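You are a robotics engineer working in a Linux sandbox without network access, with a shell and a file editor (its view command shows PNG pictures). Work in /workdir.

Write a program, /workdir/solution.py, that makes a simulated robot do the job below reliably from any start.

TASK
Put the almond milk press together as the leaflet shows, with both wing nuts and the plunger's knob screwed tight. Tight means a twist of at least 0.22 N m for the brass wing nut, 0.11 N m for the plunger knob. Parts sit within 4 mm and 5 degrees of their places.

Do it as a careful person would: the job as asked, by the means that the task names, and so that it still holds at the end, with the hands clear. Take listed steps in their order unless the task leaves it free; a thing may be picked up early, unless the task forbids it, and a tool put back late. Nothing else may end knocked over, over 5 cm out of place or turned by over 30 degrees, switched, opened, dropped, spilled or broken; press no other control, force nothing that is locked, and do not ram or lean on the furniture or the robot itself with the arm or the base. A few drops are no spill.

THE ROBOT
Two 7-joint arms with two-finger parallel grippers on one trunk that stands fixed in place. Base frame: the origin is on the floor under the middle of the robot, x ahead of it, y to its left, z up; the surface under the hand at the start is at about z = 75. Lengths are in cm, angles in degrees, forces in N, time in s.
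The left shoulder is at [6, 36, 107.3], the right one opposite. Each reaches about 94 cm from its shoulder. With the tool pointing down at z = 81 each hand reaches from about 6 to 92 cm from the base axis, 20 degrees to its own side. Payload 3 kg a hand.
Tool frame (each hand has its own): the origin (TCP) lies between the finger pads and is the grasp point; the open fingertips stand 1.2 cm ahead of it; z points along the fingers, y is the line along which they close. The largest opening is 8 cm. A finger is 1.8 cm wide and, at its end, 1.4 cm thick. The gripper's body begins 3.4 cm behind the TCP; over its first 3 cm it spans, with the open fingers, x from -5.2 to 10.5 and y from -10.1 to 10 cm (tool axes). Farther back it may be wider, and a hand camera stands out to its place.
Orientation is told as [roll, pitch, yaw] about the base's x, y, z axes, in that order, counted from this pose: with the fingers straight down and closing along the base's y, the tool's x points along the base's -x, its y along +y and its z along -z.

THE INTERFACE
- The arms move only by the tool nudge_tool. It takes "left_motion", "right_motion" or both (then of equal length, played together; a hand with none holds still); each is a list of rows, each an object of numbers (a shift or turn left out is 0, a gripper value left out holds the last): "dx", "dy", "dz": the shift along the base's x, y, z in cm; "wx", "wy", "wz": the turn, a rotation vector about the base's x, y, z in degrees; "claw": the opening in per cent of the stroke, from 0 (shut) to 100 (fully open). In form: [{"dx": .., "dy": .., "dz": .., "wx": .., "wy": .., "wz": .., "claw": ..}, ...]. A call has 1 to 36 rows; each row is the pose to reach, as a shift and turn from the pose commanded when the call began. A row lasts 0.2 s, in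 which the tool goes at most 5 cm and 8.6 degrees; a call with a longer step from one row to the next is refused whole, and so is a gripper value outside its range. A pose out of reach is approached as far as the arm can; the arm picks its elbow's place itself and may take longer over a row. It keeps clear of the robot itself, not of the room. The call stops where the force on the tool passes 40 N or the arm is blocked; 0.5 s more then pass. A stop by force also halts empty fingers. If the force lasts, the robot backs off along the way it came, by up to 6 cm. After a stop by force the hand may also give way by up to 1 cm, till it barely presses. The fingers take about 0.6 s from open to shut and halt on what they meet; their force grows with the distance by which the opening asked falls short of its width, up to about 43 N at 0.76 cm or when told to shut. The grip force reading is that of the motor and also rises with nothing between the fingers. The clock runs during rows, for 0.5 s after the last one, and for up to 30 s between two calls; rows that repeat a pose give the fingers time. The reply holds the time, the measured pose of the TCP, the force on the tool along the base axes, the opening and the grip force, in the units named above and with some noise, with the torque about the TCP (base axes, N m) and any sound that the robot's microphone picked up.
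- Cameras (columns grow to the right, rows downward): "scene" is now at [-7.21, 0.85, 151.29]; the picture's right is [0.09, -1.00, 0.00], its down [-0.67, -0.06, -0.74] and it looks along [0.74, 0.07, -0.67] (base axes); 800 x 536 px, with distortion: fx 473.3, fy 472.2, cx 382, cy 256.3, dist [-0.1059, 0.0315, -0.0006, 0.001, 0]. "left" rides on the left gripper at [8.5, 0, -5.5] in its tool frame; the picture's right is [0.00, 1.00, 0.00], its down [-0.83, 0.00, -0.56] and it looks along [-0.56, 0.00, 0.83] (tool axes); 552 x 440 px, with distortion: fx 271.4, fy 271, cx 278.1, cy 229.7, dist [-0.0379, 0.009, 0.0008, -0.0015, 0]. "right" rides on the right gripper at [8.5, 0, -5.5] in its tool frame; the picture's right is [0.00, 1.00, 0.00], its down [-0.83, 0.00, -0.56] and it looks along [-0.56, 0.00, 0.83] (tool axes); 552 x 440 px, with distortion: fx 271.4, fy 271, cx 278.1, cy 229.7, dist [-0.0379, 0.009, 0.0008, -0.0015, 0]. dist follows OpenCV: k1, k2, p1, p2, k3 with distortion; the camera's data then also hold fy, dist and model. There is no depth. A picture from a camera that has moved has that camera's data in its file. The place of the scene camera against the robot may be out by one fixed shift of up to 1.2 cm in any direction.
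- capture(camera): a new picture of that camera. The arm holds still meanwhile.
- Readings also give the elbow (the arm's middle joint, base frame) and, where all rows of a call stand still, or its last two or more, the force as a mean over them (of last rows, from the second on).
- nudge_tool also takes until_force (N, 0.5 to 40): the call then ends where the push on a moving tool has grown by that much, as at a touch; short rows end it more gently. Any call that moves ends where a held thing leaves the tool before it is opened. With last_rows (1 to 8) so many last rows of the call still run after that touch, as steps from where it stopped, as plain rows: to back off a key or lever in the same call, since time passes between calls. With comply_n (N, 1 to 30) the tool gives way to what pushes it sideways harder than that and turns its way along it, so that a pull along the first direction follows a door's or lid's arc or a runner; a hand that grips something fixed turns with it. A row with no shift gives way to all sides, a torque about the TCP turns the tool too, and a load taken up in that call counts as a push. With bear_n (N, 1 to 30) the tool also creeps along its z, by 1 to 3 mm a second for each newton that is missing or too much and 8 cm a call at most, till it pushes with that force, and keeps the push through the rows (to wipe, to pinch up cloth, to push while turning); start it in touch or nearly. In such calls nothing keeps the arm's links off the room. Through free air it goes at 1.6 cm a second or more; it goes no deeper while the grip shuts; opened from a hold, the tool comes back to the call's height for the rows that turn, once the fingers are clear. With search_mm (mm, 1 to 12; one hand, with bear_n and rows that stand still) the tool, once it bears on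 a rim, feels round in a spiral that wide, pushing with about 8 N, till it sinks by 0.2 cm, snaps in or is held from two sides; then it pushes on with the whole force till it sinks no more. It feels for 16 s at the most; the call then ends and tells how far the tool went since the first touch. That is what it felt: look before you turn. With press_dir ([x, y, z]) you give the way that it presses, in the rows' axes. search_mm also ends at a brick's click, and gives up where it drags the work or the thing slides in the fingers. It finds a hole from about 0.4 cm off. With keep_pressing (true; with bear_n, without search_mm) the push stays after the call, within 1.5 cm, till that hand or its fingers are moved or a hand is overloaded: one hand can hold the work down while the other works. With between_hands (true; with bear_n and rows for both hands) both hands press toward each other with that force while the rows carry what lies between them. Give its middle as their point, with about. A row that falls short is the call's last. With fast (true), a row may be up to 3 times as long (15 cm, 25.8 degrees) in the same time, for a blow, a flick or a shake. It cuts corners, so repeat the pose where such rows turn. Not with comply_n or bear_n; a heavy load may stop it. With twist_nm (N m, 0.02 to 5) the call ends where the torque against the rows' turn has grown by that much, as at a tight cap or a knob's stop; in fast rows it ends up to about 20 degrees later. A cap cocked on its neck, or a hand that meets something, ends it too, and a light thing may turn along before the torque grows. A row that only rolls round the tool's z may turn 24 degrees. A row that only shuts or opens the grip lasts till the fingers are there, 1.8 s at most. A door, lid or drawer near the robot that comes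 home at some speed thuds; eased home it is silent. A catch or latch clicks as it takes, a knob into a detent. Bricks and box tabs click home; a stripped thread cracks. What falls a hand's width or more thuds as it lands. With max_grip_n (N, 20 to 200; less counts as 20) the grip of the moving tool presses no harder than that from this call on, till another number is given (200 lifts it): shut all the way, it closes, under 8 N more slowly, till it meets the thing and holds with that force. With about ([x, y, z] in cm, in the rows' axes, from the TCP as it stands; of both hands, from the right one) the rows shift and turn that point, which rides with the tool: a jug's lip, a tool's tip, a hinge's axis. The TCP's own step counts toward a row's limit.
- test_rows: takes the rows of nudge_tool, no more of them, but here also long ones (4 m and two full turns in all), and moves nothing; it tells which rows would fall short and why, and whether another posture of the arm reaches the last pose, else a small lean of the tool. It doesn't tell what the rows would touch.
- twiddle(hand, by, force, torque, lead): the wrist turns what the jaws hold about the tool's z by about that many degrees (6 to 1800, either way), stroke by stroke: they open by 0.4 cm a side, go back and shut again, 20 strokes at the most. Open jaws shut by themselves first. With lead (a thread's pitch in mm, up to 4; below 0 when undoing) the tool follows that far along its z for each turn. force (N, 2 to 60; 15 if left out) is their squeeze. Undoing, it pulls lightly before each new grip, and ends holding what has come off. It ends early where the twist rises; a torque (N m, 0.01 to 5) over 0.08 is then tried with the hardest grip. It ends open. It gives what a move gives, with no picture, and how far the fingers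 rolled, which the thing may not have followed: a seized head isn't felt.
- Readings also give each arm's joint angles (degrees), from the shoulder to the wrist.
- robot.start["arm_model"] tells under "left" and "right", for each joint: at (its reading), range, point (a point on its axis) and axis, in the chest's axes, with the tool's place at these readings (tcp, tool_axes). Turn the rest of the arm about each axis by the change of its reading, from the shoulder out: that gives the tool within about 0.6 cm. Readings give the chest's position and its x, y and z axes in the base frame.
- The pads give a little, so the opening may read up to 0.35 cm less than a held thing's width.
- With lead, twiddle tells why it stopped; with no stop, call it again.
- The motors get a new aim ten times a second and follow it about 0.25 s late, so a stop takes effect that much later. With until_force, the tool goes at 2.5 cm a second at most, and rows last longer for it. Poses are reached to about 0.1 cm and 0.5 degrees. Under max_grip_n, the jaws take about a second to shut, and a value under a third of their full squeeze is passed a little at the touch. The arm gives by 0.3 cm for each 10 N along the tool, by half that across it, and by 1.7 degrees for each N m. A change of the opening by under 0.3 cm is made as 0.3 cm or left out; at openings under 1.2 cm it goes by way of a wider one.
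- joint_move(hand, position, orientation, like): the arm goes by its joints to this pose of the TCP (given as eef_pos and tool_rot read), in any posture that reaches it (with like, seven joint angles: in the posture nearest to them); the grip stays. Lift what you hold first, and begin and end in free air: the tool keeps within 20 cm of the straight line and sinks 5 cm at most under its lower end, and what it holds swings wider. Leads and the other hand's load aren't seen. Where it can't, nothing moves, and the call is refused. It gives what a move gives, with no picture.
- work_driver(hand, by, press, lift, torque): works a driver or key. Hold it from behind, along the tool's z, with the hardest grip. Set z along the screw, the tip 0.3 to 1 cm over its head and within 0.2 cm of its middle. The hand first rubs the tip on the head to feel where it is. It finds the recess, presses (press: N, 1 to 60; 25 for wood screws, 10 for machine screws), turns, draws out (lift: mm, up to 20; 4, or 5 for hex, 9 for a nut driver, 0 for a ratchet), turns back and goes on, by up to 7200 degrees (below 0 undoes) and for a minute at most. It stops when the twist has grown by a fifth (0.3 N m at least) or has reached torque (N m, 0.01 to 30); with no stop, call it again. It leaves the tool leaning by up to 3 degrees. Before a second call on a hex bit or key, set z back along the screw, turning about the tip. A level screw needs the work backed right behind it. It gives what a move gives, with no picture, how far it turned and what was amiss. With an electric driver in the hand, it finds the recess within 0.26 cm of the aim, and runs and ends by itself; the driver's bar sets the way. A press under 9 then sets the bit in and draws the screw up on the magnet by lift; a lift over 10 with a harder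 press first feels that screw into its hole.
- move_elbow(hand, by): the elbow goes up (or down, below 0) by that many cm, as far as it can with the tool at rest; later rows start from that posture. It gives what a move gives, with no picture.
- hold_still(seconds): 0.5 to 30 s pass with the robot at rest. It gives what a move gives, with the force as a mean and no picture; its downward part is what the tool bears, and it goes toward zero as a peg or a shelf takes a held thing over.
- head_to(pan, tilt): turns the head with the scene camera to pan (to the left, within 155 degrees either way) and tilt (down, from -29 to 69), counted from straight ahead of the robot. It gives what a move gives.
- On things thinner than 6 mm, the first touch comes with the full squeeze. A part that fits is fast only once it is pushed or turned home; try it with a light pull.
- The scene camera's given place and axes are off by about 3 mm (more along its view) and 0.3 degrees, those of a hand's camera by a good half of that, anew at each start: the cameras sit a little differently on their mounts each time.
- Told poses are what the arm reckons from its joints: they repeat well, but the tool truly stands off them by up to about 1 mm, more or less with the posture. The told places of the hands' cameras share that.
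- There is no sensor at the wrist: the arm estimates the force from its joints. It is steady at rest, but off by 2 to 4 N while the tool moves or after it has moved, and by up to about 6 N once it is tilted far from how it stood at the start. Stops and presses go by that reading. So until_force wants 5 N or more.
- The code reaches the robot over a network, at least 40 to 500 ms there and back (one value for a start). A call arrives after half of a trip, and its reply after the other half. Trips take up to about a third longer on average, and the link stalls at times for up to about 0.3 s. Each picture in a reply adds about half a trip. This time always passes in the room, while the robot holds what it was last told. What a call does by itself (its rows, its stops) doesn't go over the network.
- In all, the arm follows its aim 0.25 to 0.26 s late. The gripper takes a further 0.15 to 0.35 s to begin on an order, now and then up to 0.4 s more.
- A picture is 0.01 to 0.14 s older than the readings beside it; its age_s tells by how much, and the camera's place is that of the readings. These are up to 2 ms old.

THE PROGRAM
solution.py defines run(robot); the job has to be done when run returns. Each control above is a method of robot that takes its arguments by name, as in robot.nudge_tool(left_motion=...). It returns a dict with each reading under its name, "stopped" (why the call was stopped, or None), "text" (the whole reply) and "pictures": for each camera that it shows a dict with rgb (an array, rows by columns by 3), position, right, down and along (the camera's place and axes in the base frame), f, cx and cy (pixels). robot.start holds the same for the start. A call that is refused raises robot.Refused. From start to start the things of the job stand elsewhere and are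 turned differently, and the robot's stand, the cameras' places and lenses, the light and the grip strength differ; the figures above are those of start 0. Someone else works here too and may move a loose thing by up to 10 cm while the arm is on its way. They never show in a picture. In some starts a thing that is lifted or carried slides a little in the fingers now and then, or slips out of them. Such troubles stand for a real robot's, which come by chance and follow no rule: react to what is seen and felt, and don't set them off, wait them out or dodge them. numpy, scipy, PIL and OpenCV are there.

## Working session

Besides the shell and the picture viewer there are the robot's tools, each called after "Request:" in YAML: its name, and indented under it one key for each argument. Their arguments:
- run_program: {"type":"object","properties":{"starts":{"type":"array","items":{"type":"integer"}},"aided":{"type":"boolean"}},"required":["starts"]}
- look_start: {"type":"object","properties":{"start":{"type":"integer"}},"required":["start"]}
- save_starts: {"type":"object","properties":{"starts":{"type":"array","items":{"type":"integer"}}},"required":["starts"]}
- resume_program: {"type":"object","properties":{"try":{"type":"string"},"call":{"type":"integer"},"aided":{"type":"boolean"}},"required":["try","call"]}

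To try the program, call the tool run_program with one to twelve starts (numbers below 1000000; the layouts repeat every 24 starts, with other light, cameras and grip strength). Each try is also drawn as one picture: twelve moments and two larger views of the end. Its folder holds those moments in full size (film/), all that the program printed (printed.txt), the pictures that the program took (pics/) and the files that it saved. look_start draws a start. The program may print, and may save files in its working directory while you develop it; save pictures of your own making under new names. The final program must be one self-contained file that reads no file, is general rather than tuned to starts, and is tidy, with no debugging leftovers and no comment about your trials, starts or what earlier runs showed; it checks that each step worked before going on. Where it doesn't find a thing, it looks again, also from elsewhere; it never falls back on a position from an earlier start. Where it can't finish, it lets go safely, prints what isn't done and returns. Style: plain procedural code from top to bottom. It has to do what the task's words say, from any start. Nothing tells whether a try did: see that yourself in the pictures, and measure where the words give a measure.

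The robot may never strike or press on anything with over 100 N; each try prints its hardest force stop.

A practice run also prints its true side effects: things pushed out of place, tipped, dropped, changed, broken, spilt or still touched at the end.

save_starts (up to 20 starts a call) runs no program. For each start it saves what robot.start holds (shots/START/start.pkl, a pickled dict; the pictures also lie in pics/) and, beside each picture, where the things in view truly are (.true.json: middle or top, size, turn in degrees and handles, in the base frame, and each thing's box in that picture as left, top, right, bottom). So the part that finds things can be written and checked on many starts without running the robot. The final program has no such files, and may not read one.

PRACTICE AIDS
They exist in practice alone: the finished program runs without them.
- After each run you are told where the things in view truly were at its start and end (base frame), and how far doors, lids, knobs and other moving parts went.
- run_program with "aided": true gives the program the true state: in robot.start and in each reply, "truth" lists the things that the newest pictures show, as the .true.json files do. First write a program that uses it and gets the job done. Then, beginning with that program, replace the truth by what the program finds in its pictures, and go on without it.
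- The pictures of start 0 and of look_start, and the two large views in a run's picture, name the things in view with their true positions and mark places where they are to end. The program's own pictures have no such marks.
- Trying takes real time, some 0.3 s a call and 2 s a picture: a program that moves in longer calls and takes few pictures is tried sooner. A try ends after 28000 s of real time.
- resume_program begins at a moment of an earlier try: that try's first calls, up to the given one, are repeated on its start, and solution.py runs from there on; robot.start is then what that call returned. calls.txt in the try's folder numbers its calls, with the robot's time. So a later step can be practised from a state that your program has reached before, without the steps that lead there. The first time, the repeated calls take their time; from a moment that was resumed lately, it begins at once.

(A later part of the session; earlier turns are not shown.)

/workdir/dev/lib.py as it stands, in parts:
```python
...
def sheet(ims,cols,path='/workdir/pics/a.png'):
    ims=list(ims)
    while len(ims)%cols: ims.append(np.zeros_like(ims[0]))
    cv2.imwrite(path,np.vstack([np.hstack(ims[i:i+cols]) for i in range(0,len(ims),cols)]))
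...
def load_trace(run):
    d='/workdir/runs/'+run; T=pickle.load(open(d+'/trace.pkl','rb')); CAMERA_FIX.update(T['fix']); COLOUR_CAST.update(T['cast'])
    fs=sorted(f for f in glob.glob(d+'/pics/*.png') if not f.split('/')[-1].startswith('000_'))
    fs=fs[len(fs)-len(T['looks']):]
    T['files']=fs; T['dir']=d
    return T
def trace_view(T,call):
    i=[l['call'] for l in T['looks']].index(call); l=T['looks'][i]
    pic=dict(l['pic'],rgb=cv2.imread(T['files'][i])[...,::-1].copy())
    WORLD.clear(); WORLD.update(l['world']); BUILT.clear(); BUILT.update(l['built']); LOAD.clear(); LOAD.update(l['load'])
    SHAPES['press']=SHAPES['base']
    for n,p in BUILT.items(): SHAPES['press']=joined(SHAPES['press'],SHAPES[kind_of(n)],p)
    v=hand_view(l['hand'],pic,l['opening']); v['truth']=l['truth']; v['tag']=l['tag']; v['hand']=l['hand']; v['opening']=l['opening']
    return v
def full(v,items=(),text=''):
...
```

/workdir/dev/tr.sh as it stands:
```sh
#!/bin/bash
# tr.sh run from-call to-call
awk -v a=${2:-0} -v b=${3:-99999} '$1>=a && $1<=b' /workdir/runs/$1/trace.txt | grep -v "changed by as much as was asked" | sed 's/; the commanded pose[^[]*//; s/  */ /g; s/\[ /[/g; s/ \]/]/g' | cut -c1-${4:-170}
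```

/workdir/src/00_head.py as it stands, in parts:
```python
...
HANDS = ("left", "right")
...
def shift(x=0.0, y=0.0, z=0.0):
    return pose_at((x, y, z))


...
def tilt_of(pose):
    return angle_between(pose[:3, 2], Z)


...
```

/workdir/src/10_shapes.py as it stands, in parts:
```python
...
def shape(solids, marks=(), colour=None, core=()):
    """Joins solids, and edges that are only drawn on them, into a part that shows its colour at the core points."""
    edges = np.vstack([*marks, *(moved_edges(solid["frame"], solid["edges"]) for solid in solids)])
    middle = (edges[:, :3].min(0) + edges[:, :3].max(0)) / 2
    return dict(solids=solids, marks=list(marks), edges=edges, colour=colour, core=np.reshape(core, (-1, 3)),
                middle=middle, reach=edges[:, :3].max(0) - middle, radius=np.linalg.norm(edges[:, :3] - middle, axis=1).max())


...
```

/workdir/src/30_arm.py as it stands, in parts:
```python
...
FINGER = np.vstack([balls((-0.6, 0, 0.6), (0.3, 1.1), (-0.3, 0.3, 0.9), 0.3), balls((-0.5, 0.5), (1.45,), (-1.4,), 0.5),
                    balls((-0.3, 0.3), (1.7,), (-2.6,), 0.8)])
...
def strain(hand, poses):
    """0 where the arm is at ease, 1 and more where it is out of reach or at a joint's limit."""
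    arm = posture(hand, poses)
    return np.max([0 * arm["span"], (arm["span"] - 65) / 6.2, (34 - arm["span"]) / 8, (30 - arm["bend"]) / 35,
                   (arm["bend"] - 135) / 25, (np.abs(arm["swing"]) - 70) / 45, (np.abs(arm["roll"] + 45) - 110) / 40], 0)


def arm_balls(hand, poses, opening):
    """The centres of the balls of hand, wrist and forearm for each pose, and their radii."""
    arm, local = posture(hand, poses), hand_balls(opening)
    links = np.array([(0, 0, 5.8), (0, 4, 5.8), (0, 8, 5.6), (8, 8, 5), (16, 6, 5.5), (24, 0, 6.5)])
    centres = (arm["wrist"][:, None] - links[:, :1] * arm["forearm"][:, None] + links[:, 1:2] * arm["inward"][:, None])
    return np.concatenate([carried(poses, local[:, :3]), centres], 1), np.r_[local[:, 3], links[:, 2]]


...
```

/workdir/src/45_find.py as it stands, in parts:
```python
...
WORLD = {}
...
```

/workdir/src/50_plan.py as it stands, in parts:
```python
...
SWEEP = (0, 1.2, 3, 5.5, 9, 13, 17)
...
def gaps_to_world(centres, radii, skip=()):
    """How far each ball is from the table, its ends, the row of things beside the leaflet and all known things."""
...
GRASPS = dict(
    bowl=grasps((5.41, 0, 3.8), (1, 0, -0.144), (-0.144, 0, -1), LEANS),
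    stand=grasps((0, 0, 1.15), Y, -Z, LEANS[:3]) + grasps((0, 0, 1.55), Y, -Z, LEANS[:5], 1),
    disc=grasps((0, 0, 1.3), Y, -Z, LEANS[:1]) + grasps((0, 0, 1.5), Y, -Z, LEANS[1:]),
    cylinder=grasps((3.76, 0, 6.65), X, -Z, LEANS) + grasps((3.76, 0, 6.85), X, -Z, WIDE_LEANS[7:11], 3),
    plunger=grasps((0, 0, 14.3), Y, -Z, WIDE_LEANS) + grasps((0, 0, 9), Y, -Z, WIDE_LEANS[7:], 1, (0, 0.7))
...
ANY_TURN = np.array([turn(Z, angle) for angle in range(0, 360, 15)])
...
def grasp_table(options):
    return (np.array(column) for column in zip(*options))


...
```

```bash
cd /workdir; for s in 42 44 47; do echo "== $s"; dev/tr.sh 032_start$s $(grep "===== knob" runs/032_start$s/trace.txt | awk '{print $1}') 9999 175 | awk '/===== knob/{p=1} p' | grep -v "cost inf" | head -24; done
```

```text
== 42
 706 1448.7 ===== knob
 706 1448.7 best_pick knob cost 5.2 left [60.5 -27.1 77.7] slant 30 span 68 swing 14 bend 19 roll 57 goals 1
 710 1457.8 locate True s0.55 knob@[61.2 -27.4 77.1] t99 e[-0.37 -0.08 0.09] T98
 710 1457.8 best_pick knob cost 4.6 left [60.3 -27.1 77.6] slant 31 span 67 swing 16 bend 18 roll 59 goals 1
 717 1471.3 ! left {} stopped in row 5 (left hand): the held thing left the tool[] F [-0.3, 0.9, 0.9] z 81.16
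 726 1488.0 find knob none
 742 1510.3 find knob s0.27 [80.6 -3.7 79.1] t99
== 44
 540 985.3 ===== knob
 540 985.3 best_pick knob cost 0.6 right [63.2 -24.2 78.9] slant 1 span 51 swing -1 bend 30 roll -22 goals 1
 544 995.3 locate True s0.74 knob@[63.1 -24.2 77.7] t2 e[-0.08 -0.16 -0.07] T0
 544 995.3 best_pick knob cost 0.0 right [63.2 -24.1 78.9] slant 2 span 51 swing -1 bend 31 roll -25 goals 1
 551 1006.7 measure_load True s0.84 w3.77 knob@[63.1 -24.2 81.7] t3 e[-0.06 -0.09 -0.08] T0 grip [-0.05 -0.01 1.22 -0.01 0.01 -1.]
 551 1006.7 best_goal final True right [70.3 -5.1 98.4] slant 1 span 64 swing -0 bend 64 roll -154
 553 1011.5 ! right {} stopped in row 9 (right hand): the held thing left the tool['heard: thud'] F [-0.8, -1.7, -0.7] z 101.39
 553 1011.5 cross_over FAILED at right [64. -21.9 101.3] slant 2 span 54 swing -0 bend 59 roll -41 for right [70.3 -5.1 101.4] slant 1 span 64 swing -0 bend 68 roll -154
 553 1011.5 hover -> False
 559 1019.1 find knob s0.17 [80.4 -7.3 77.1] t99
 575 1042.1 find knob s0.15 [72.7 -13.4 78.9] t83
== 47
 563 1030.2 ===== knob
 563 1030.2 best_pick knob cost 0.6 right [76.1 -34.4 78.9] slant 2 span 62 swing 1 bend 46 roll 61 goals 1
 567 1040.0 locate True s0.74 knob@[76.2 -34.3 77.7] t2 e[0.03 0.06 -0.06] T0
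 567 1040.0 best_pick knob cost 0.0 right [76.3 -34.4 78.9] slant 2 span 63 swing 1 bend 46 roll 57 goals 1
 574 1052.0 measure_load True s0.87 w3.82 knob@[76.2 -34.3 81.7] t3 e[0.01 0.11 -0.08] T0 grip [0. 0. 1.13 -0.02 -0.02 -1.]
 574 1052.0 best_goal final True right [70. -10. 98.3] slant 2 span 61 swing 0 bend 58 roll -52
 576 1057.2 ! right {} stopped in row 8 (right hand): the held thing left the tool['heard: thud'] F [0.0, -0.4, -0.4] z 101.36
 576 1057.2 cross_over FAILED at right [75.9 -32.9 101.3] slant 2 span 64 swing 1 bend 68 roll 51 for right [70. -10. 101.3] slant 2 span 61 swing 0 bend 62 roll -52
 576 1057.2 hover -> False
 582 1065.2 find knob s0.09 [73.6 -16.2 79.1] t99
 598 1092.6 find knob s0.63 [84.9 -13.1 76.7] t179
 598 1092.6 search -> None
 606 1123.4 locate True s0.67 knob@[84.9 -13.1 76.7] t179
 612 1142.3 find knob s0.68 [84.8 -13.1 76.8] t179
 612 1142.3 search -> None
 618 1163.5 locate True s0.66 knob@[84.9 -13.1 76.8] t179
 624 1183.0 find knob s0.68 [84.8 -13.2 76.8] t179
 624 1183.0 search -> None
 630 1204.8 locate True s0.68 knob@[84.9 -13.1 76.8] t179
 636 1223.1 find knob s0.67 [84.9 -13.1 76.8] t179
 636 1223.1 search -> None
 642 1242.4 locate True s0.64 knob@[84.9 -13.1 76.8] t179
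 648 1260.0 find knob s0.66 [84.9 -13.1 76.8] t179
 648 1260.0 search -> None
```

```bash
cd /workdir; dev/tr.sh 032_start32 0 9999 175 | awk '/===== nut 1/{p=1} p' | grep -v "cost inf" | grep -v " find " | head -30;  for f in runs/032_*/trace.txt; do awk -v f=${f:5:11} '/=====/{n=$4 $5} /measure_load/{w=$6; t=$2} /left the tool/ && !(n~/nut/ && $NF>93 && $NF<94.2){print f,n,$1,"z",$NF,w,"since last measure",$2-t,($0~/thud/?"thud":"")}' $f; done
```

```text
 218 423.9 ===== nut 1
 218 423.9 best_pick nut 1 cost 18.2 right [90.2 -11.5 76.7] slant 36 span 71 swing -13 bend 20 roll -160 goals 47
 225 449.1 locate True s0.33 nut 1@[90.6 -11.4 75.8] t91 e[0.01 0.06 0.05] T90
 225 449.1 best_pick nut 1 cost 18.4 right [90.4 -11.5 76.7] slant 45 span 71 swing -14 bend 8 roll -158 goals 47
 232 463.0 measure_load False s0.19 w2.06 nut 1@[90.6 -11.4 79.9] t91 e[-0.47 0.11 0.01] T90 grip [-0.41 -0.08 0.82 0.35 0.87 0.36]
 232 463.0 best_goal final False right [65.2 -16.3 79.1] slant 43 span 52 swing -89 bend 34 roll -49
 235 481.7 feel_down of 3.40 short 0.50 F[-0.8, -1.4, -1.7] stop
 237 485.0 set_aside -> None
 237 485.0 best_pick nut 1 cost 3.1 right [65.5 -17.1 77.5] slant 18 span 54 swing 35 bend 30 roll -105 goals 1
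 239 489.2 locate True s0.61 nut 1@[65.7 -16.6 76.8] t91 e[-0.07 0.08 -0.04] T90
 239 489.2 best_pick nut 1 cost 3.3 right [65.3 -17.2 77.3] slant 13 span 51 swing 16 bend 18 roll -53 goals 1
 241 494.3 locate True s0.63 nut 1@[65.7 -16.6 76.8] t90 e[-0.07 0.1 -0.05] T90
 241 494.3 best_pick nut 1 cost 2.9 right [65.4 -17.2 77.3] slant 12 span 52 swing 15 bend 19 roll -55 goals 1
 246 506.1 level_nut -> None
 246 506.1 best_pick nut 1 cost 3.5 right [65.4 -17.2 77.3] slant 12 span 52 swing 15 bend 19 roll -55 goals 1
 248 508.2 locate True s0.51 nut 1@[65.6 -16.5 76.7] t91 e[-0.02 0.11 -0.06] T90
 248 508.2 best_pick nut 1 cost 3.0 right [65.2 -17.1 77.3] slant 13 span 51 swing 16 bend 18 roll -54 goals 1
 255 520.6 measure_load True s0.62 w3.58 nut 1@[65.5 -16.5 80.7] t90 e[-0.12 -0.01 -0.09] T90 grip [-0.48 -0. 0.72 0.98 0.02 -0.21]
 255 520.6 best_goal final True right [74.9 -3.2 94.] slant 78 span 64 swing 88 bend 73 roll 50
 257 525.8 ! right {} stopped in row 9 (right hand): the held thing left the tool['heard: thud'] F [-0.3, 1.0, -0.4] z 100.69
 257 525.8 cross_over FAILED at right [65.6 -16.4 100.7] slant 15 span 52 swing 16 bend 44 roll -45 for right [74.9 -3.2 97.2] slant 78 span 64 swing 87 bend 74 roll 53
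 257 525.8 hover -> False
032_start32 nut1 257 z 100.69 w3.58 since last measure 5.2 thud
032_start33 sleeve1 145 z 108.54 w1.75 since last measure 5.6 thud
032_start33 nut2 391 z 101.79 w3.61 since last measure 6.5 thud
032_start42 plunger 153 z 111.67 w0.99 since last measure 5.4 thud
032_start42 plunger 209 z 111.05 w1.01 since last measure 4.9 thud
032_start42 plunger 226 z 86.14 w1.01 since last measure 41.4 
032_start42 crossbar 362 z 102.92 w3.55 since last measure 5.8 thud
032_start42 knob 717 z 81.16 w3.59 since last measure 217.8 
032_start43 sleeve1 148 z 92.45 w0.88 since last measure 41.3 
032_start43 nut1 245 z 81.31 w3.54 since last measure 43.3 
032_start43 nut1 264 z 108.03 w3.57 since last measure 6.7 thud
032_start43 nut2 502 z 81.19 w3.03 since last measure 5.8 
032_start44 knob 553 z 101.39 w3.77 since last measure 4.8 thud
032_start46 stand 48 z 81.23 w0.34 since last measure 33.6 
032_start47 plunger 125 z 107.69 w0.67 since last measure 4.9 
032_start47 sleeve1 165 z 91.99 w0.98 since last measure 34.9 
032_start47 nut1 257 z 80.41 w3.55 since last measure 34.8 
032_start47 knob 576 z 101.36 w3.82 since last measure 5.2 thud
```

```bash
cd /workdir; cat > dev/t15.py <<'E'
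exec(open('/workdir/dev/lib.py').read())
T=load_trace('032_start42'); ims=[]
for c in (708,710):
    v=trace_view(T,c); ims.append(full(v,[],str(c)))
print(WORLD['leaflet'][:3,3],WORLD['board 2'][:3,3])
T=load_trace('032_start47'); v=trace_view(T,606); ims.append(full(v,[],'47 606'))
sheet(ims,3)
grips,extra=grasp_table(GRASPS['knob'])
tools=(WORLD['knob']@ANY_TURN@grips[:,None]).reshape(-1,4,4)
for h in HANDS:
    e=np.maximum(strain(h,tools),strain(h,shift(z=4)@tools)); ok=(e<1.15)&(tools[:,2,2]<-0.3); t=tools[ok]
    if not len(t): continue
    g=np.min([gaps_to_world(*arm_balls(h,shift(z=z)@t,5.8)) for z in SWEEP],0)
    f=g[:,:2*len(FINGER)].min(1); b=g[:,2*len(FINGER):]
    o=np.argsort(-(np.minimum(f+0.3,b.min(1))-3*np.maximum(e[ok]-1,0)))[:5]
    for i in o: print(h,'strain %.2f finger %.2f body %.2f ball %d/%d slant %.0f'%(e[ok][i],f[i],b[i].min(),b[i].argmin(),b.shape[1],180-tilt_of(t[i])),t[i][:3,2])
print(WORLD['leaflet'][:3,3])
E
python3 dev/t15.py
```

```text
[98.596 -1.543 75.   ] [ 79.693 -30.081  75.   ]
right strain 0.67 finger -0.06 body -1.39 ball 48/87 slant 66 [ 0.46   0.786 -0.413]
right strain 0.67 finger -0.06 body -1.39 ball 48/87 slant 66 [ 0.46   0.786 -0.413]
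right strain 0.67 finger -0.22 body -1.75 ball 48/87 slant 66 [ 0.46   0.786 -0.413]
right strain 0.67 finger -0.22 body -1.75 ball 48/87 slant 66 [ 0.46   0.786 -0.413]
right strain 0.90 finger -0.38 body -2.07 ball 81/87 slant 23 [ 0.111  0.383 -0.917]
[ 88.029 -10.111  75.   ]
```

View /workdir/pics/a.png

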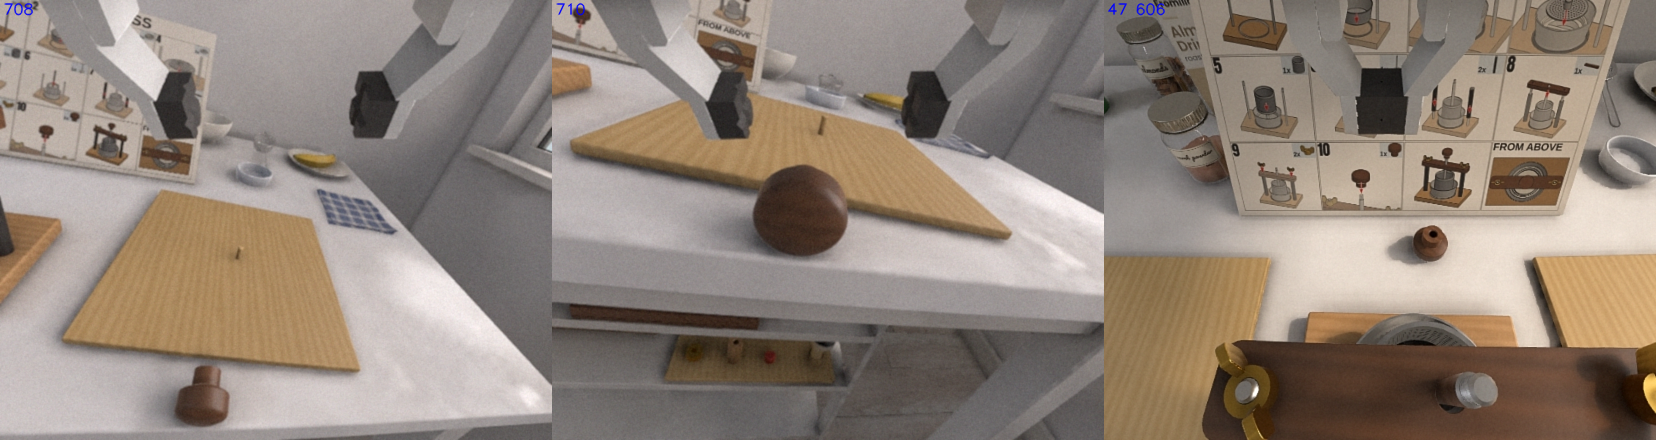

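```bash
cd /workdir; ls; wc -l src/*.py; cat dev/build.sh; cat src/50_plan.py
```

```text
dev
pics
runs
shots
solution.py
src
start0
   72 src/00_head.py
  188 src/10_shapes.py
  172 src/20_fit.py
   81 src/30_arm.py
  156 src/40_robot.py
  231 src/45_find.py
  297 src/50_plan.py
  196 src/60_track.py
  367 src/70_job.py
  167 src/80_screw.py
   40 src/90_run.py
 1967 total
#!/bin/bash
# build.sh [extra file]: concatenates the sources (and a trial script) into solution.py
cat /workdir/src/*.py "$@" > /workdir/solution.py


# ---------------------------------------------------------------- planning grasps and routes

SWEEP = (0, 1.2, 3, 5.5, 9, 13, 17)
PEEK = 4.0
DETOUR = 5.0

# The tool poses that could not be reached, or at which a grasp has failed.
MISSES = []


def gaps_to_world(centres, radii, skip=()):
    """How far each ball is from the table, its ends, the row of things beside the leaflet and all known things."""
    radii = np.broadcast_to(radii, centres.shape[:-1])
    back, side, up = np.moveaxis(apply(inverse(WORLD["leaflet"]), centres), -1, 0)
    row = np.maximum(3.5 - back, np.minimum(up - 3.5, np.maximum(up - 13, -side)))
    gaps = np.min([up, TABLE_END + np.minimum(up / 3, 12) - np.abs(side), row, 13 - back], 0) - radii
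    for name, pose in WORLD.items():
        kind = kind_of(name).replace("board", "board_with_margin")
        form = SHAPES[kind]
        local = np.abs(apply(inverse(pose), centres) - form["middle"])
        near = (local - form["reach"]).max(-1) - radii < np.minimum(gaps, 3)
        if name not in skip and near.any():
            gaps[near] = np.minimum(gaps[near], distance_to(kind, pose, centres[near]) - radii[near])
    return gaps


def pose_costs(hand, poses, opening, rise, skip=()):
    """The cost of coming down to each tool pose from rise above it; infinite where it can't be done."""
    local = hand_balls(opening)
    costs, room = np.full(len(poses), np.inf), np.full(len(poses), 3.0)
    able = np.flatnonzero((poses[:, 2, :3] @ local[:, :3].T + poses[:, 2, 3:] - local[:, 3]).min(1) > TABLE + 0.05)
    effort = np.maximum(strain(hand, poses[able]), strain(hand, shift(z=rise) @ poses[able]))
    slant = np.degrees(np.arccos(np.clip(-poses[able, 2, 2], -1, 1)))
    able, ease = able[effort < 1], (2 * effort ** 2 + (np.minimum(slant, 45) / 35) ** 2)[effort < 1]
    for height in SWEEP:
        gaps = gaps_to_world(*arm_balls(hand, shift(z=height) @ poses[able], opening), skip)
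        room[able] = np.minimum(room[able], gaps[:, 2 * len(FINGER):].min(1))
        clear = (gaps[:, :2 * len(FINGER)].min(1) > 0.05) & (room[able] > 0.3)
        able, ease = able[clear], ease[clear]
    costs[able] = ease + 0.25 * (3 - room[able]) ** 2
    for miss in MISSES:
        costs += 4 * (np.linalg.norm(poses[:, :3, 3] - miss[:3, 3], axis=1) < 1.5) * (np.abs(poses[:, :3, 1] @ miss[:3, 1]) > 0.93)
    return costs


def grasps(point, closing, pointing, leans, cost=0.0, on_pad=(0, 0.35)):
    """Tool poses in a part's frame, leaning about the closing line, that have point at on_pad (x, z of the tool)."""
    found = []
    for side, lean in itertools.product((1, -1), leans):
        across, ahead = side * unit(np.array(closing, float)), unit(np.array(pointing, float))
        pose = pose_at(point, np.array([np.cross(across, ahead), across, ahead]).T) @ turn(Y, lean)
        found.append((pose @ shift(-on_pad[0], 0, -on_pad[1]), cost))
    return found


LEANS = (0, -12, 12, -24, 24, -36, 36)
WIDE_LEANS = LEANS + (-48, 48, -60, 60, -75, 75, -90, 90)
ANY_LEAN = range(-180, 180, 6)
GRASPS = dict(
    bowl=grasps((5.41, 0, 3.8), (1, 0, -0.144), (-0.144, 0, -1), LEANS),
    stand=grasps((0, 0, 1.15), Y, -Z, LEANS[:3]) + grasps((0, 0, 1.55), Y, -Z, LEANS[:5], 1),
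    disc=grasps((0, 0, 1.3), Y, -Z, LEANS[:1]) + grasps((0, 0, 1.5), Y, -Z, LEANS[1:]),
    cylinder=grasps((3.76, 0, 6.65), X, -Z, LEANS) + grasps((3.76, 0, 6.85), X, -Z, WIDE_LEANS[7:11], 3),
    plunger=grasps((0, 0, 14.3), Y, -Z, WIDE_LEANS) + grasps((0, 0, 9), Y, -Z, WIDE_LEANS[7:], 1, (0, 0.7))
    + grasps((0, 0, 4.5), Y, -Z, WIDE_LEANS[3:], 2, (0, 0.7)) + grasps((3.0, 0, 1.08), Z, -X, LEANS[:1], 4),
    sleeve=grasps((0, 0, 11.95), Y, -Z, WIDE_LEANS) + grasps((0, 0, 11.5), Y, -Z, WIDE_LEANS[7:], 1, (0, 0.75)),
    crossbar=grasps((3.7, 0, 1.1), Y, -Z, LEANS[:1]) + grasps((3.7, 0, 1.3), Y, -Z, LEANS[1:])
    + grasps((5.8, 0, 1.3), Y, -Z, LEANS, 1) + grasps((8, 0, 1.3), Y, -Z, LEANS, 3)
    + grasps((3.7, 0, 1.97), Y, -Z, LEANS[:1], 4),
    nut=[grasp for cost, on_pad in ((0, (0, 0.6)), (0.8, (0, 0.88)), (1.2, (0.4, 0.8)), (1.2, (-0.4, 0.8)))
         for grasp in grasps((0, 0, 1.6), X, -Z, ANY_LEAN, cost, on_pad)],
    knob=grasps((0, 0, 2.55), X, -Z, ANY_LEAN) + grasps((0, 0, 2.35), X, -Z, ANY_LEAN, 1, (0, 0.75)),
)

# Pinches about the middle of a lying nut, in level axes. They only serve to move it to a better place.
PINCHES = [grasp for closing in circle(1, 0, 24)[:12]
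           for cost, on_pad in ((2, (0, 0.6)), (2, (0.45, 0.8)), (2, (-0.45, 0.8)), (2.3, (0, 1.0)), (4, (0, 1.35)))
           for grasp in grasps((0, 0, 0), closing, -Z, (0, -14, 14, -28, 28, -36, 36, -45, 45), cost, on_pad)]
OPENING = dict(bowl=2.4, stand=2.0, disc=3.0, cylinder=2.4, plunger=3.4, sleeve=3.6, crossbar=5.4, nut=5.0, knob=5.8)

# How far above its seat each part is held to line it up, and how far above it it is let go.
RISE = dict(bowl=1.0, stand=4.6, disc=1.6, cylinder=1.4, plunger=8.0, sleeve=16.3, crossbar=6.4, nut=1.2, knob=1.0)
EARLY = dict(sleeve=0.8)
ANY_TURN = np.array([turn(Z, angle) for angle in range(0, 360, 15)])
HALF_TURN = ANY_TURN[::12]
REVERSIBLE = ("sleeve", "cylinder")


def look_alikes(kind):
    """The turns that leave a part looking the same."""
    if kind in REVERSIBLE:
        return np.r_[ANY_TURN, shift(z=2 * SHAPES[kind]["middle"][2]) @ turn(X, 180) @ ANY_TURN]
    return HALF_TURN if kind in ("stand", "crossbar", "nut") else ANY_TURN


def levelled(kind, pose):
    """For a part on its side, the pose turned about its axis so that its x lies level."""
    if not 40 < tilt_of(pose) < 160 or kind in ("stand", "crossbar"):
        return pose
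    across = unit(np.cross(Z, pose[:3, 2]))
    return pose_at(pose[:3, 3], np.array([across, np.cross(pose[:3, 2], across), pose[:3, 2]]).T)


def sight_costs(tools, height):
    """The cost of the hand's camera seeing the spot under the tool, at a height, from low down or at its picture's edge."""
    cameras = tools @ CAMERA_MOUNT
    rays = unit(tools[..., :3, 3] * (1, 1, 0) + height * Z - cameras[..., :3, 3])
    aside = np.degrees(np.arccos(np.sum(rays * cameras[..., :3, 2], -1)))
    low = 35 + np.degrees(np.arcsin(rays[..., 2]))
    costs = (np.maximum(aside - 22, 0) / 5) ** 2 + (np.maximum(low, 0) / 10) ** 2
    return np.where(costs < 9, costs, np.inf)


def best_tool_poses(hand, name, goal, grips, near=None):
    """For each grip (a tool pose in the part's frame), its best place on the part at a goal, and the cost.

    A goal has the part's pose, the turns that may be given to it, the height to come down from, the cost of what is
    left to do, and whether it is final. With near, poses far from that tool pose cost more.
    """
    tools = goal["pose"] @ goal["turns"] @ grips[:, None]
    costs = goal["onward"] + (sight_costs(tools, goal["pose"][2, 3]) if goal["final"] else np.zeros(tools.shape[:2]))
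    before, WORLD[name] = WORLD[name], goal["pose"]
    skip = [name] if goal["final"] or LOAD else []
    costs[np.isfinite(costs)] += pose_costs(hand, tools[np.isfinite(costs)], OPENING[kind_of(name)], goal["rise"], skip)
    WORLD[name] = before
    if near is not None:
        costs += 0.35 * np.linalg.norm(tools[..., :3, :3] - near[:3, :3], axis=(-2, -1))
    best = np.arange(len(grips)), costs.argmin(1)
    return tools[best], costs[best]


def resting_goal(pose, turns, onward=0.0):
    return dict(pose=pose, turns=turns, rise=PEEK, onward=onward, final=False)


def seat_goal(name, seat):
    kind = kind_of(name)
    return dict(pose=WORLD["press"] @ seat @ shift(z=EARLY.get(kind, 0)), rise=RISE[kind], onward=0.0, final=True,
                turns=HALF_TURN if kind == "crossbar" else ANY_TURN)


def goal_costs(hand, name, goal, grips):
    return best_tool_poses(hand, name, goal, grips)[1]


def grasp_table(options):
    return (np.array(column) for column in zip(*options))


def free_spots(name):
    """A few clear places on each board, those nearest to the robot first."""
    spots, radius = [], min(SHAPES[kind_of(name)]["reach"][:2].max(), 6)
    for board in [other for other in WORLD if kind_of(other) == "board"]:
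        places = apply(WORLD[board], lattice((-8, 0, 8), (-8, 0, 8), (BOARD_TOP,)))
        places = places[gaps_to_world(places + 3.5 * Z, 0.0, [name]) > 2.4]
        clear = [place for place in places if all(np.min(distance_to(kind, pose, place + np.outer((0.5, 2), Z))) > radius + 2
                                                  for kind, pose in things_near(place, 12, [name]))]
        spots += sorted(clear, key=lambda place: np.hypot(place[0] - 50, place[1]))[:2]
    return spots


def stopovers(name, seat):
    """Goals on the boards where a part can be set down, to be taken again by a grip that suits its seat."""
    kind, goals = kind_of(name), []
    grips, extra = grasp_table(GRASPS[kind])
    ways = dict(nut=[(90, 360)], knob=[(0, 0), (99, 360)], crossbar=[(0, 180)]).get(kind, [(0, 0)])
    if kind == "nut" and tilt_of(WORLD[name]) > 130:
        ways.append((122, 360))
    if kind in ("plunger", *REVERSIBLE) and tilt_of(WORLD[name]) > 45:
        ways += AS_FALLEN[kind]
    seated = {hand: goal_costs(hand, name, seat_goal(name, seat), grips) + extra for hand in HANDS}
    for spot, (tilt, period) in itertools.product(free_spots(name), ways):
        for heading in range(0, max(period, 1), 30):
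            pose = pose_at(spot) @ lying(kind, turn(Z, heading) @ turn(X, tilt))
            goal = resting_goal(pose, look_alikes(kind), DETOUR + 0.04 * np.linalg.norm(spot - middle_of(name)))
            if stands_free(name, pose):
                useful = {hand: np.isfinite(seated[hand]) for hand in HANDS}
                onward = np.concatenate([goal_costs(hand, name, goal, grips[useful[hand]]) + seated[hand][useful[hand]]
                                         for hand in HANDS])
                goals.append(dict(goal, pose=shift(z=0.6) @ pose, onward=onward.min(initial=np.inf)))
    return [goal for goal in goals if np.isfinite(goal["onward"])]


def centred_pinches(grips):
    """Centres grips on a nut between the two places that the pads touch; also gives the cost of these lying askew."""
    points = carried(inverse(grips), SHAPES["nut"]["edges"][::3, :3])
    askew = []
    for reach in (1.15, 0.9):
        on_pad = (np.abs(points[..., 0]) < reach - 0.25) & (np.abs(points[..., 2] - 0.2) < reach - 0.2)
        weights = np.exp(15 * np.multiply.outer((1, -1), points[..., 1])) * on_pad
        touches = np.einsum("sgp,gpa->sga", weights, points) / (weights.sum(2, keepdims=True) + 1e-30)
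        askew.append(np.degrees(np.arccos(unit(touches[0] - touches[1])[:, 1])))
    costs = (np.max(askew, 0) / 12) ** 2
    # Squeezed nearly along its axis, a nut turns square to the pads by itself.
    costs = np.where((np.abs(grips[:, 2, 1]) > 0.94) & on_pad.any(1), np.minimum(costs, 2.5), costs)
    return grips @ np.array([shift(y=y) for y in touches.mean(0)[:, 1]]), np.where(costs < 9, costs, np.inf)


def ways_to_take(name, hand, pinch=False, near=None):
    """The best grips (in the part's frame) on a part as it lies, their tool poses and their costs."""
    kind = kind_of(name)
    pose, turns = (WORLD[name], ANY_TURN[:1]) if pinch else (levelled(kind, WORLD[name]), look_alikes(kind))
    grips, extra = grasp_table(PINCHES if pinch else GRASPS[kind])
    if pinch:
        grips, risks = centred_pinches(inverse(pose) @ pose_at(middle_of(name)) @ turn(Z, heading_of(pose[:3, 0])) @ grips)
        extra = extra + risks
    tools, costs = best_tool_poses(hand, name, resting_goal(pose, turns), grips, near)
    able = np.argsort(costs + extra)[:min(60, np.isfinite(costs + extra).sum())]
    return grips[able], tools[able], (costs + extra)[able]


def best_pick(name, goals, near):
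    """The cost, hand and tool pose of the best way to take a part to one of some goals, and the goals it serves."""
    choices, aside = [(np.inf, None, None, goals)], [goal for goal in goals if not goal["final"]]
    for hand, pinch in itertools.product(HANDS, (False, True) if aside and kind_of(name) == "nut" else (False,)):
        grips, tools, costs = ways_to_take(name, hand, pinch, near.get(hand))
        served = aside if pinch else goals
        if len(grips) and served:
            costs = costs + np.min([goal_costs(hand, name, goal, grips) for goal in served], 0)
            choices.append((costs.min() + 0.6 * (hand not in near), hand, tools[costs.argmin()], served))
    return min(choices, key=lambda choice: choice[0])


def taking_cost(name):
    return min(ways_to_take(name, hand, pinch)[2].min(initial=np.inf)
               for hand in HANDS for pinch in {False, kind_of(name) == "nut"})


def stroke_middle(hand, place):
    """The tool pose, pointing down at a place, that leaves the wrist the most room to turn both ways."""
    poses = pose_at(place) @ np.array([turn(Z, heading) for heading in range(0, 360, 5)]) @ DOWN
    return poses[np.abs(posture(hand, poses)["roll"] + 45).argmin()]


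def turning_hand(place):
    """The hand that reaches a place from above more easily, and its strain there."""
    arms = {hand: stroke_middle(hand, place)[None] for hand in HANDS}
    hand = min(HANDS, key=lambda hand: posture(hand, arms[hand])["span"][0])
    return hand, strain(hand, arms[hand])[0]


def within_reach(hand, poses):
    """The poses, drawn toward the shoulder as far as the arm needs."""
    poses = np.array(poses)
    for _ in range(3):
        arm = posture(hand, poses)
        back = unit(((6, 36 * SIDE[hand], 0) - arm["wrist"]) * (1, 1, 0))
        poses[:, :3, 3] += back * np.maximum(arm["span"] - 71.3, 0)[:, None]
    return poses


def outline_points(kind):
    edges = SHAPES[kind]["edges"]
    return edges[np.linspace(0, len(edges) - 1, 120).astype(int), :3]


def at_height(pose, height):
    return shift(z=height - pose[2, 3]) @ pose


def route(hand, start, goal, opening, load=None, low=False):
    """A path up from start and across to above goal, and one down to it, with as much room as can be had.

    load is the name of a held part and its pose in the tool's frame. A long way leads over everything, unless low.
    """
    cargo = apply(load[1], outline_points(kind_of(load[0]))) if load else np.zeros((0, 3))
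    skip = [load[0]] if load else []
    points = np.vstack([hand_balls(opening)[:, :3], cargo])
    hang = max(pose[2, 3] - apply(pose, points)[:, 2].min() for pose in (start, goal))
    floor = max(start[2, 3], goal[2, 3])
    heights = sorted({max(floor, TABLE + height + hang) for height in (0, 6, 10, 16, 22, 26, 31)})
    if np.linalg.norm(goal[:2, 3] - start[:2, 3]) > 12 and not low:
        heights = [height for height in heights if height - hang > TABLE + 20] + heights[::-1]
    best = (-np.inf, None, None)
    for back, height, wind in itertools.product((0, 12, 24), heights, (0, 1, -1)):
        corners = [start, at_height(start, height), at_height(goal, height), goal]
        if back:
            corners[2:2] = [shift(-back) @ corners[1], shift(-back) @ corners[2]]
        legs = [line_between(a, b, 3.8, 7.5, wind * (index == len(corners) // 2 - 1)) + [b]
                for index, (a, b) in enumerate(zip(corners, corners[1:]))]
        path = within_reach(hand, [start] + sum(legs, []))
        if np.abs(np.diff(posture(hand, path)["roll"])).max() > 90:
            continue
        room = gaps_to_world(*arm_balls(hand, path, opening), skip).min(1)
        if load:
            room = np.minimum(room, gaps_to_world(carried(path, cargo), 0.0, skip).min(1))
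        # Straight above its ends the path needs no more room than was asked of the ends themselves.
        aside = np.min([np.linalg.norm(path[:, :2, 3] - end[:2, 3], axis=1)
                        + [np.linalg.norm(turn_between(end, pose)) / 8 for pose in path] for end in (start, goal)], 0)
        spare = np.min(room - np.minimum(aside - 0.5, 2.5)) - 3 * max(0, strain(hand, path).max() - 1.1)
        if spare > best[0]:
            best = (spare, list(path[1:-len(legs[-1])]), list(path[-len(legs[-1]):]))
        if spare >= 0:
            break
    return best
```

```bash
cd /workdir; cat src/60_track.py
```

```text
# ---------------------------------------------------------------- keeping track of things

PARTS = ("bowl", "stand", "disc", "cylinder", "plunger", "sleeve 1", "sleeve 2", "crossbar", "nut 1", "nut 2", "knob")
SEARCH_ORDER = ("press", "leaflet", "board 1", "board 2", "sleeve 1", "sleeve 2", "crossbar", "bowl", "cylinder",
                "plunger", "stand", "disc", "knob", "nut 1", "nut 2")
SURVEY_HEIGHT = 108.0
SURVEY_STOPS = ((52, 42, -14), (72, 42, -14), (72, 14, -42), (52, 14, -42))
PARKED = {hand: shift(40, 46 * SIDE[hand], 110) @ DOWN for hand in HANDS}

# A fit counts from the score SEEN on, and is beyond doubt from SURE on.
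SEEN, SURE = 0.3, 0.45


class Stuck(Exception):
    """The job can't go on."""


def holds_something(hand):
    return opening_of(hand) > 0.15


def is_wound(hand):
    """Whether the shoulder has gone round the wrong way, which leaves the arm short of reach."""
    return np.abs(READING[hand + "_joint angles"][0:3:2]).max() > 125


def cross_over(robot, hand, goal, opening=None):
    """Takes the hand to above a goal; gives the path down to it, or None if it didn't get there."""
    other = HANDS[hand == "left"]
    if goal is not PARKED[hand] and not is_near(tool_pose(other), PARKED[other], 5, 20):
        travel(robot, other, PARKED[other])
    load = (LOAD["name"], LOAD["grip"]) if LOAD.get("hand") == hand else None
    for _ in range(2):
        if is_wound(hand):
            unwind(robot, hand)
        spare, across, down = route(hand, tool_pose(hand), goal, opening or opening_of(hand), load, LOAD.get("shaky", False))
        if spare < -2 or follow(robot, hand, across, opening):
            return None
        if not is_wound(hand):
            break
    return line_between(tool_pose(hand), down[-1]) if is_near(tool_pose(hand), across[-1], 4, 15) else None


def unwind(robot, hand):
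    """Draws the hand back, and brings the arm to standing elbow up again, high over the table."""
    rise(robot, hand, max(SURVEY_HEIGHT - tool_pose(hand)[2, 3], 0), 3.0)
    axes = (aligning(tool_pose(hand)[:3, 2], -Z) @ tool_pose(hand))[:3, :3]
    if move(robot, hand, pose_at((45, 36 * SIDE[hand], 117), axes)) or tool_pose(hand)[2, 3] < SURVEY_HEIGHT:
        return
    for ahead in ((68, 36 * SIDE[hand], 117), (60, 36 * SIDE[hand], 122), (52, 42 * SIDE[hand], 117)):
        arm = posture(hand, pose_at(ahead, axes)[None])
        with contextlib.suppress(robot.Refused):
            command(robot, "joint_move", hand=hand, position=list(ahead), orientation=READING[hand + "_tool_rot"],
                    like=[0, 15, 0, 90, 0, float(arm["bend"][0]), float(arm["roll"][0])])
            return


def travel(robot, hand, goal, opening=None):
    down = cross_over(robot, hand, goal, opening)
    return down is not None and not follow(robot, hand, down)


def survey(robot, offset=(0, 0)):
    """Pictures of the whole table, from both hands."""
    views = []
    for x, *sides in SURVEY_STOPS:
        targets = [shift(x + offset[0], y + offset[1], SURVEY_HEIGHT) @ DOWN for y in sides]
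        offsets = [offset_between(tool_pose(hand), target) for hand, target in zip(HANDS, targets)]
        count = int(np.max(np.linalg.norm(np.reshape(offsets, (2, 2, 3)), axis=2) / (4.5, 8))) + 1
        command(robot, "nudge_tool", **{hand + "_motion": [row_of(offset * (row + 1) / count) for row in range(count)]
                                        for hand, offset in zip(HANDS, offsets)})
        views += [look(robot, hand) for hand in HANDS]
    return views


def search_area(name):
    if name == "press":
        return (45, -32), (92, 32)
    press = WORLD["press"][:3, 3]
    if kind_of(name) == "board":
        return around(press + (0, 30 if name == "board 1" else -30, 0), 12)
    return around(press + (20, 0, 0), 12) if name == "leaflet" else around(press - (2, 0, 0), (24, 68))


def find_everything(robot, views):
    for offset in ((0, 0), (6, 5), (-6, -5)):
        views = views + survey(robot, offset)
        for name in SEARCH_ORDER:
            if name not in WORLD and all(first in WORLD for first in SEARCH_ORDER[:min(SEARCH_ORDER.index(name), 2)]):
                pose, score = find(name, views, search_area(name), fallen=any(offset))
                if score > SEEN - 0.05:
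                    WORLD[name] = pose
        if len(WORLD) == len(SEARCH_ORDER):
            return
    raise Stuck("could not find: " + ", ".join(name for name in SEARCH_ORDER if name not in WORLD))


def note(name, pose):
    """Notes where a thing is. As all look the same after half a turn, it is kept the way round that it was."""
    WORLD[name] = pose @ turn(Z, 180 * (pose[:3, 0] @ WORLD[name][:3, 0] < 0))


def look_from_above(robot, hand, place, height):
    """A view of a place from a height, or None if the hand can't get there."""
    target = within_reach(hand, [shift(place[0] - 6, place[1], height) @ DOWN])[0]
    return look(robot, hand) if travel(robot, hand, target) else None


def search(robot, name):
    """Finds a thing that isn't where it was: first nearby, then on the whole table."""
    last = middle_of(name)
    hand = LOAD.get("hand", HANDS[int(last[1] < 0)])
    WORLD[name] = shift(z=0 if name == "press" else -50) @ WORLD[name]
    height = SURVEY_HEIGHT + 8 * bool(LOAD)
    views = [view for side in (-9, 9) if (view := look_from_above(robot, hand, last + side * Y, height))]
    best = find(name, views, around(last, 17), fallen=True) if views else (None, 0.0)
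    if best[1] < SURE and not LOAD:
        for hand in HANDS:
            travel(robot, hand, PARKED[hand])
        best = best_of([best, find(name, survey(robot), search_area(name), fallen=True)])
    if best[1] < SEEN:
        raise Stuck(f"the {name} is lost")
    note(name, best[0])


def is_shown(name, view):
    """Whether a view shows enough of a thing to judge it by."""
    near = np.linalg.norm(middle_of(name) - view["pose"][:3, 3]) < (36 if kind_of(name) == "nut" else 48)
    return near and share_shown(name, WORLD[name], view) > (0.2 if name == "press" else 0.6)


def notice_changes(view, skip=()):
    """Follows the things that a view shows to have been moved; gives their names."""
    moved = []
    for name in ("press", *PARTS):
        if name in WORLD and name not in skip and is_shown(name, view):
            if fit_at_rest(name, WORLD[name], [view])[1] < SEEN:
                pose, score = find(name, [view], around(middle_of(name), 12))
                if score > SURE:
                    note(name, pose)
                    moved.append(name)
    return moved


def locate(name, views):
    """Measures a loose part, a large one by the nearest views alone; tells whether they show it."""
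    distances = np.array([np.linalg.norm(view["pose"][:3, 3] - middle_of(name)) for view in views])
    near = list(itertools.compress(views, (distances < 1.3 * distances.min()) | (kind_of(name) in SCREWED)))
    rough = fit_among(name, WORLD[name], views[:1], (1, 1, 0.03, 2, 2, 20), (10, 7, 4, 2.5))[0]
    best = best_of([fit_at_rest(name, start, near) for start in (WORLD[name], rough)])
    for fallen in (False, True):
        if best[1] < SURE or kind_of(name) == "nut":
            pose, score = find(name, views, around(middle_of(name), 2.5), fallen)
            if score > SEEN:
                pose, score = fit_at_rest(name, pose, near)
            best = (pose, score) if score > best[1] + 0.05 * fallen else best
    if best[1] > SURE - 0.08:
        note(name, best[0])
    return best[1] > SURE - 0.08


def locate_press(view):
    """Measures the press in a view, also if it has been pushed a little; tells whether the view agrees."""
    others = things_near(middle_of("press"), 15, ["press"])
    if len(seen_edges("press", WORLD["press"], view, others)) < 100:
        return True
    pose, score = fit_at_rest("press", WORLD["press"], [view])
    if score < SEEN:
        pushed = [turned_about(shift(x, y) @ WORLD["press"], turn(Z, angle), middle_of("press") + (x, y, 0))
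                  for x, y, angle in lattice((-1, 0, 1), (-1, 0, 1), (-6, 0, 6))]
        found = best_of([fit("press", start, [view], (), (14, 9, 5, 2), (1, 1, 0.003, 0.02, 0.02, 5)) for start in pushed])
        found = fit_at_rest("press", found[0], [view])
        pose, score = found if found[1] > score + 0.12 else (pose, score)
    if score > SEEN:
        note("press", pose)
    return score > SEEN


def measure_load(view):
    """Measures how the part sits in the fingers; tells whether the view shows it."""
    name, tool, slack = LOAD["name"], view["tool"], (0.3, 0.3, 0.3, 5, 5, 5)
    pose, score = fit_among(name, tool @ LOAD["grip"], [view], slack, (8, 5, 3, 2, 1.5))
    if score < 0.6:
        starts = [tool @ shift(x, 0, z) @ turn(Y, angle) @ LOAD["grip"] for x, z in ((0, 0), (0, 0.7), (0.5, 0), (-0.5, 0))
                  for angle in (0, 6, -6, 15, -15, 28, -28)]
        if kind_of(name) == "nut" and opening_of(LOAD["hand"]) < 3:
            starts += [tool @ shift(x, -LOAD["grip"][1, 3], z) @ LOAD["grip"] @ turn(Z, angle)
                       for x, z, angle in lattice((-0.4, 0, 0.4), (-1, -0.5, 0), range(30, 151, 15))]
        slid = best_of([fit_among(name, start, [view], slack, (12, 8, 5, 3, 1.5)) for start in starts[1:]])
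        pose, score = slid if slid[1] > score + 0.05 else (pose, score)
    if score > SEEN:
        LOAD["grip"] = inverse(tool) @ pose
    WORLD[name] = tool @ LOAD["grip"]
    return score > SEEN
```

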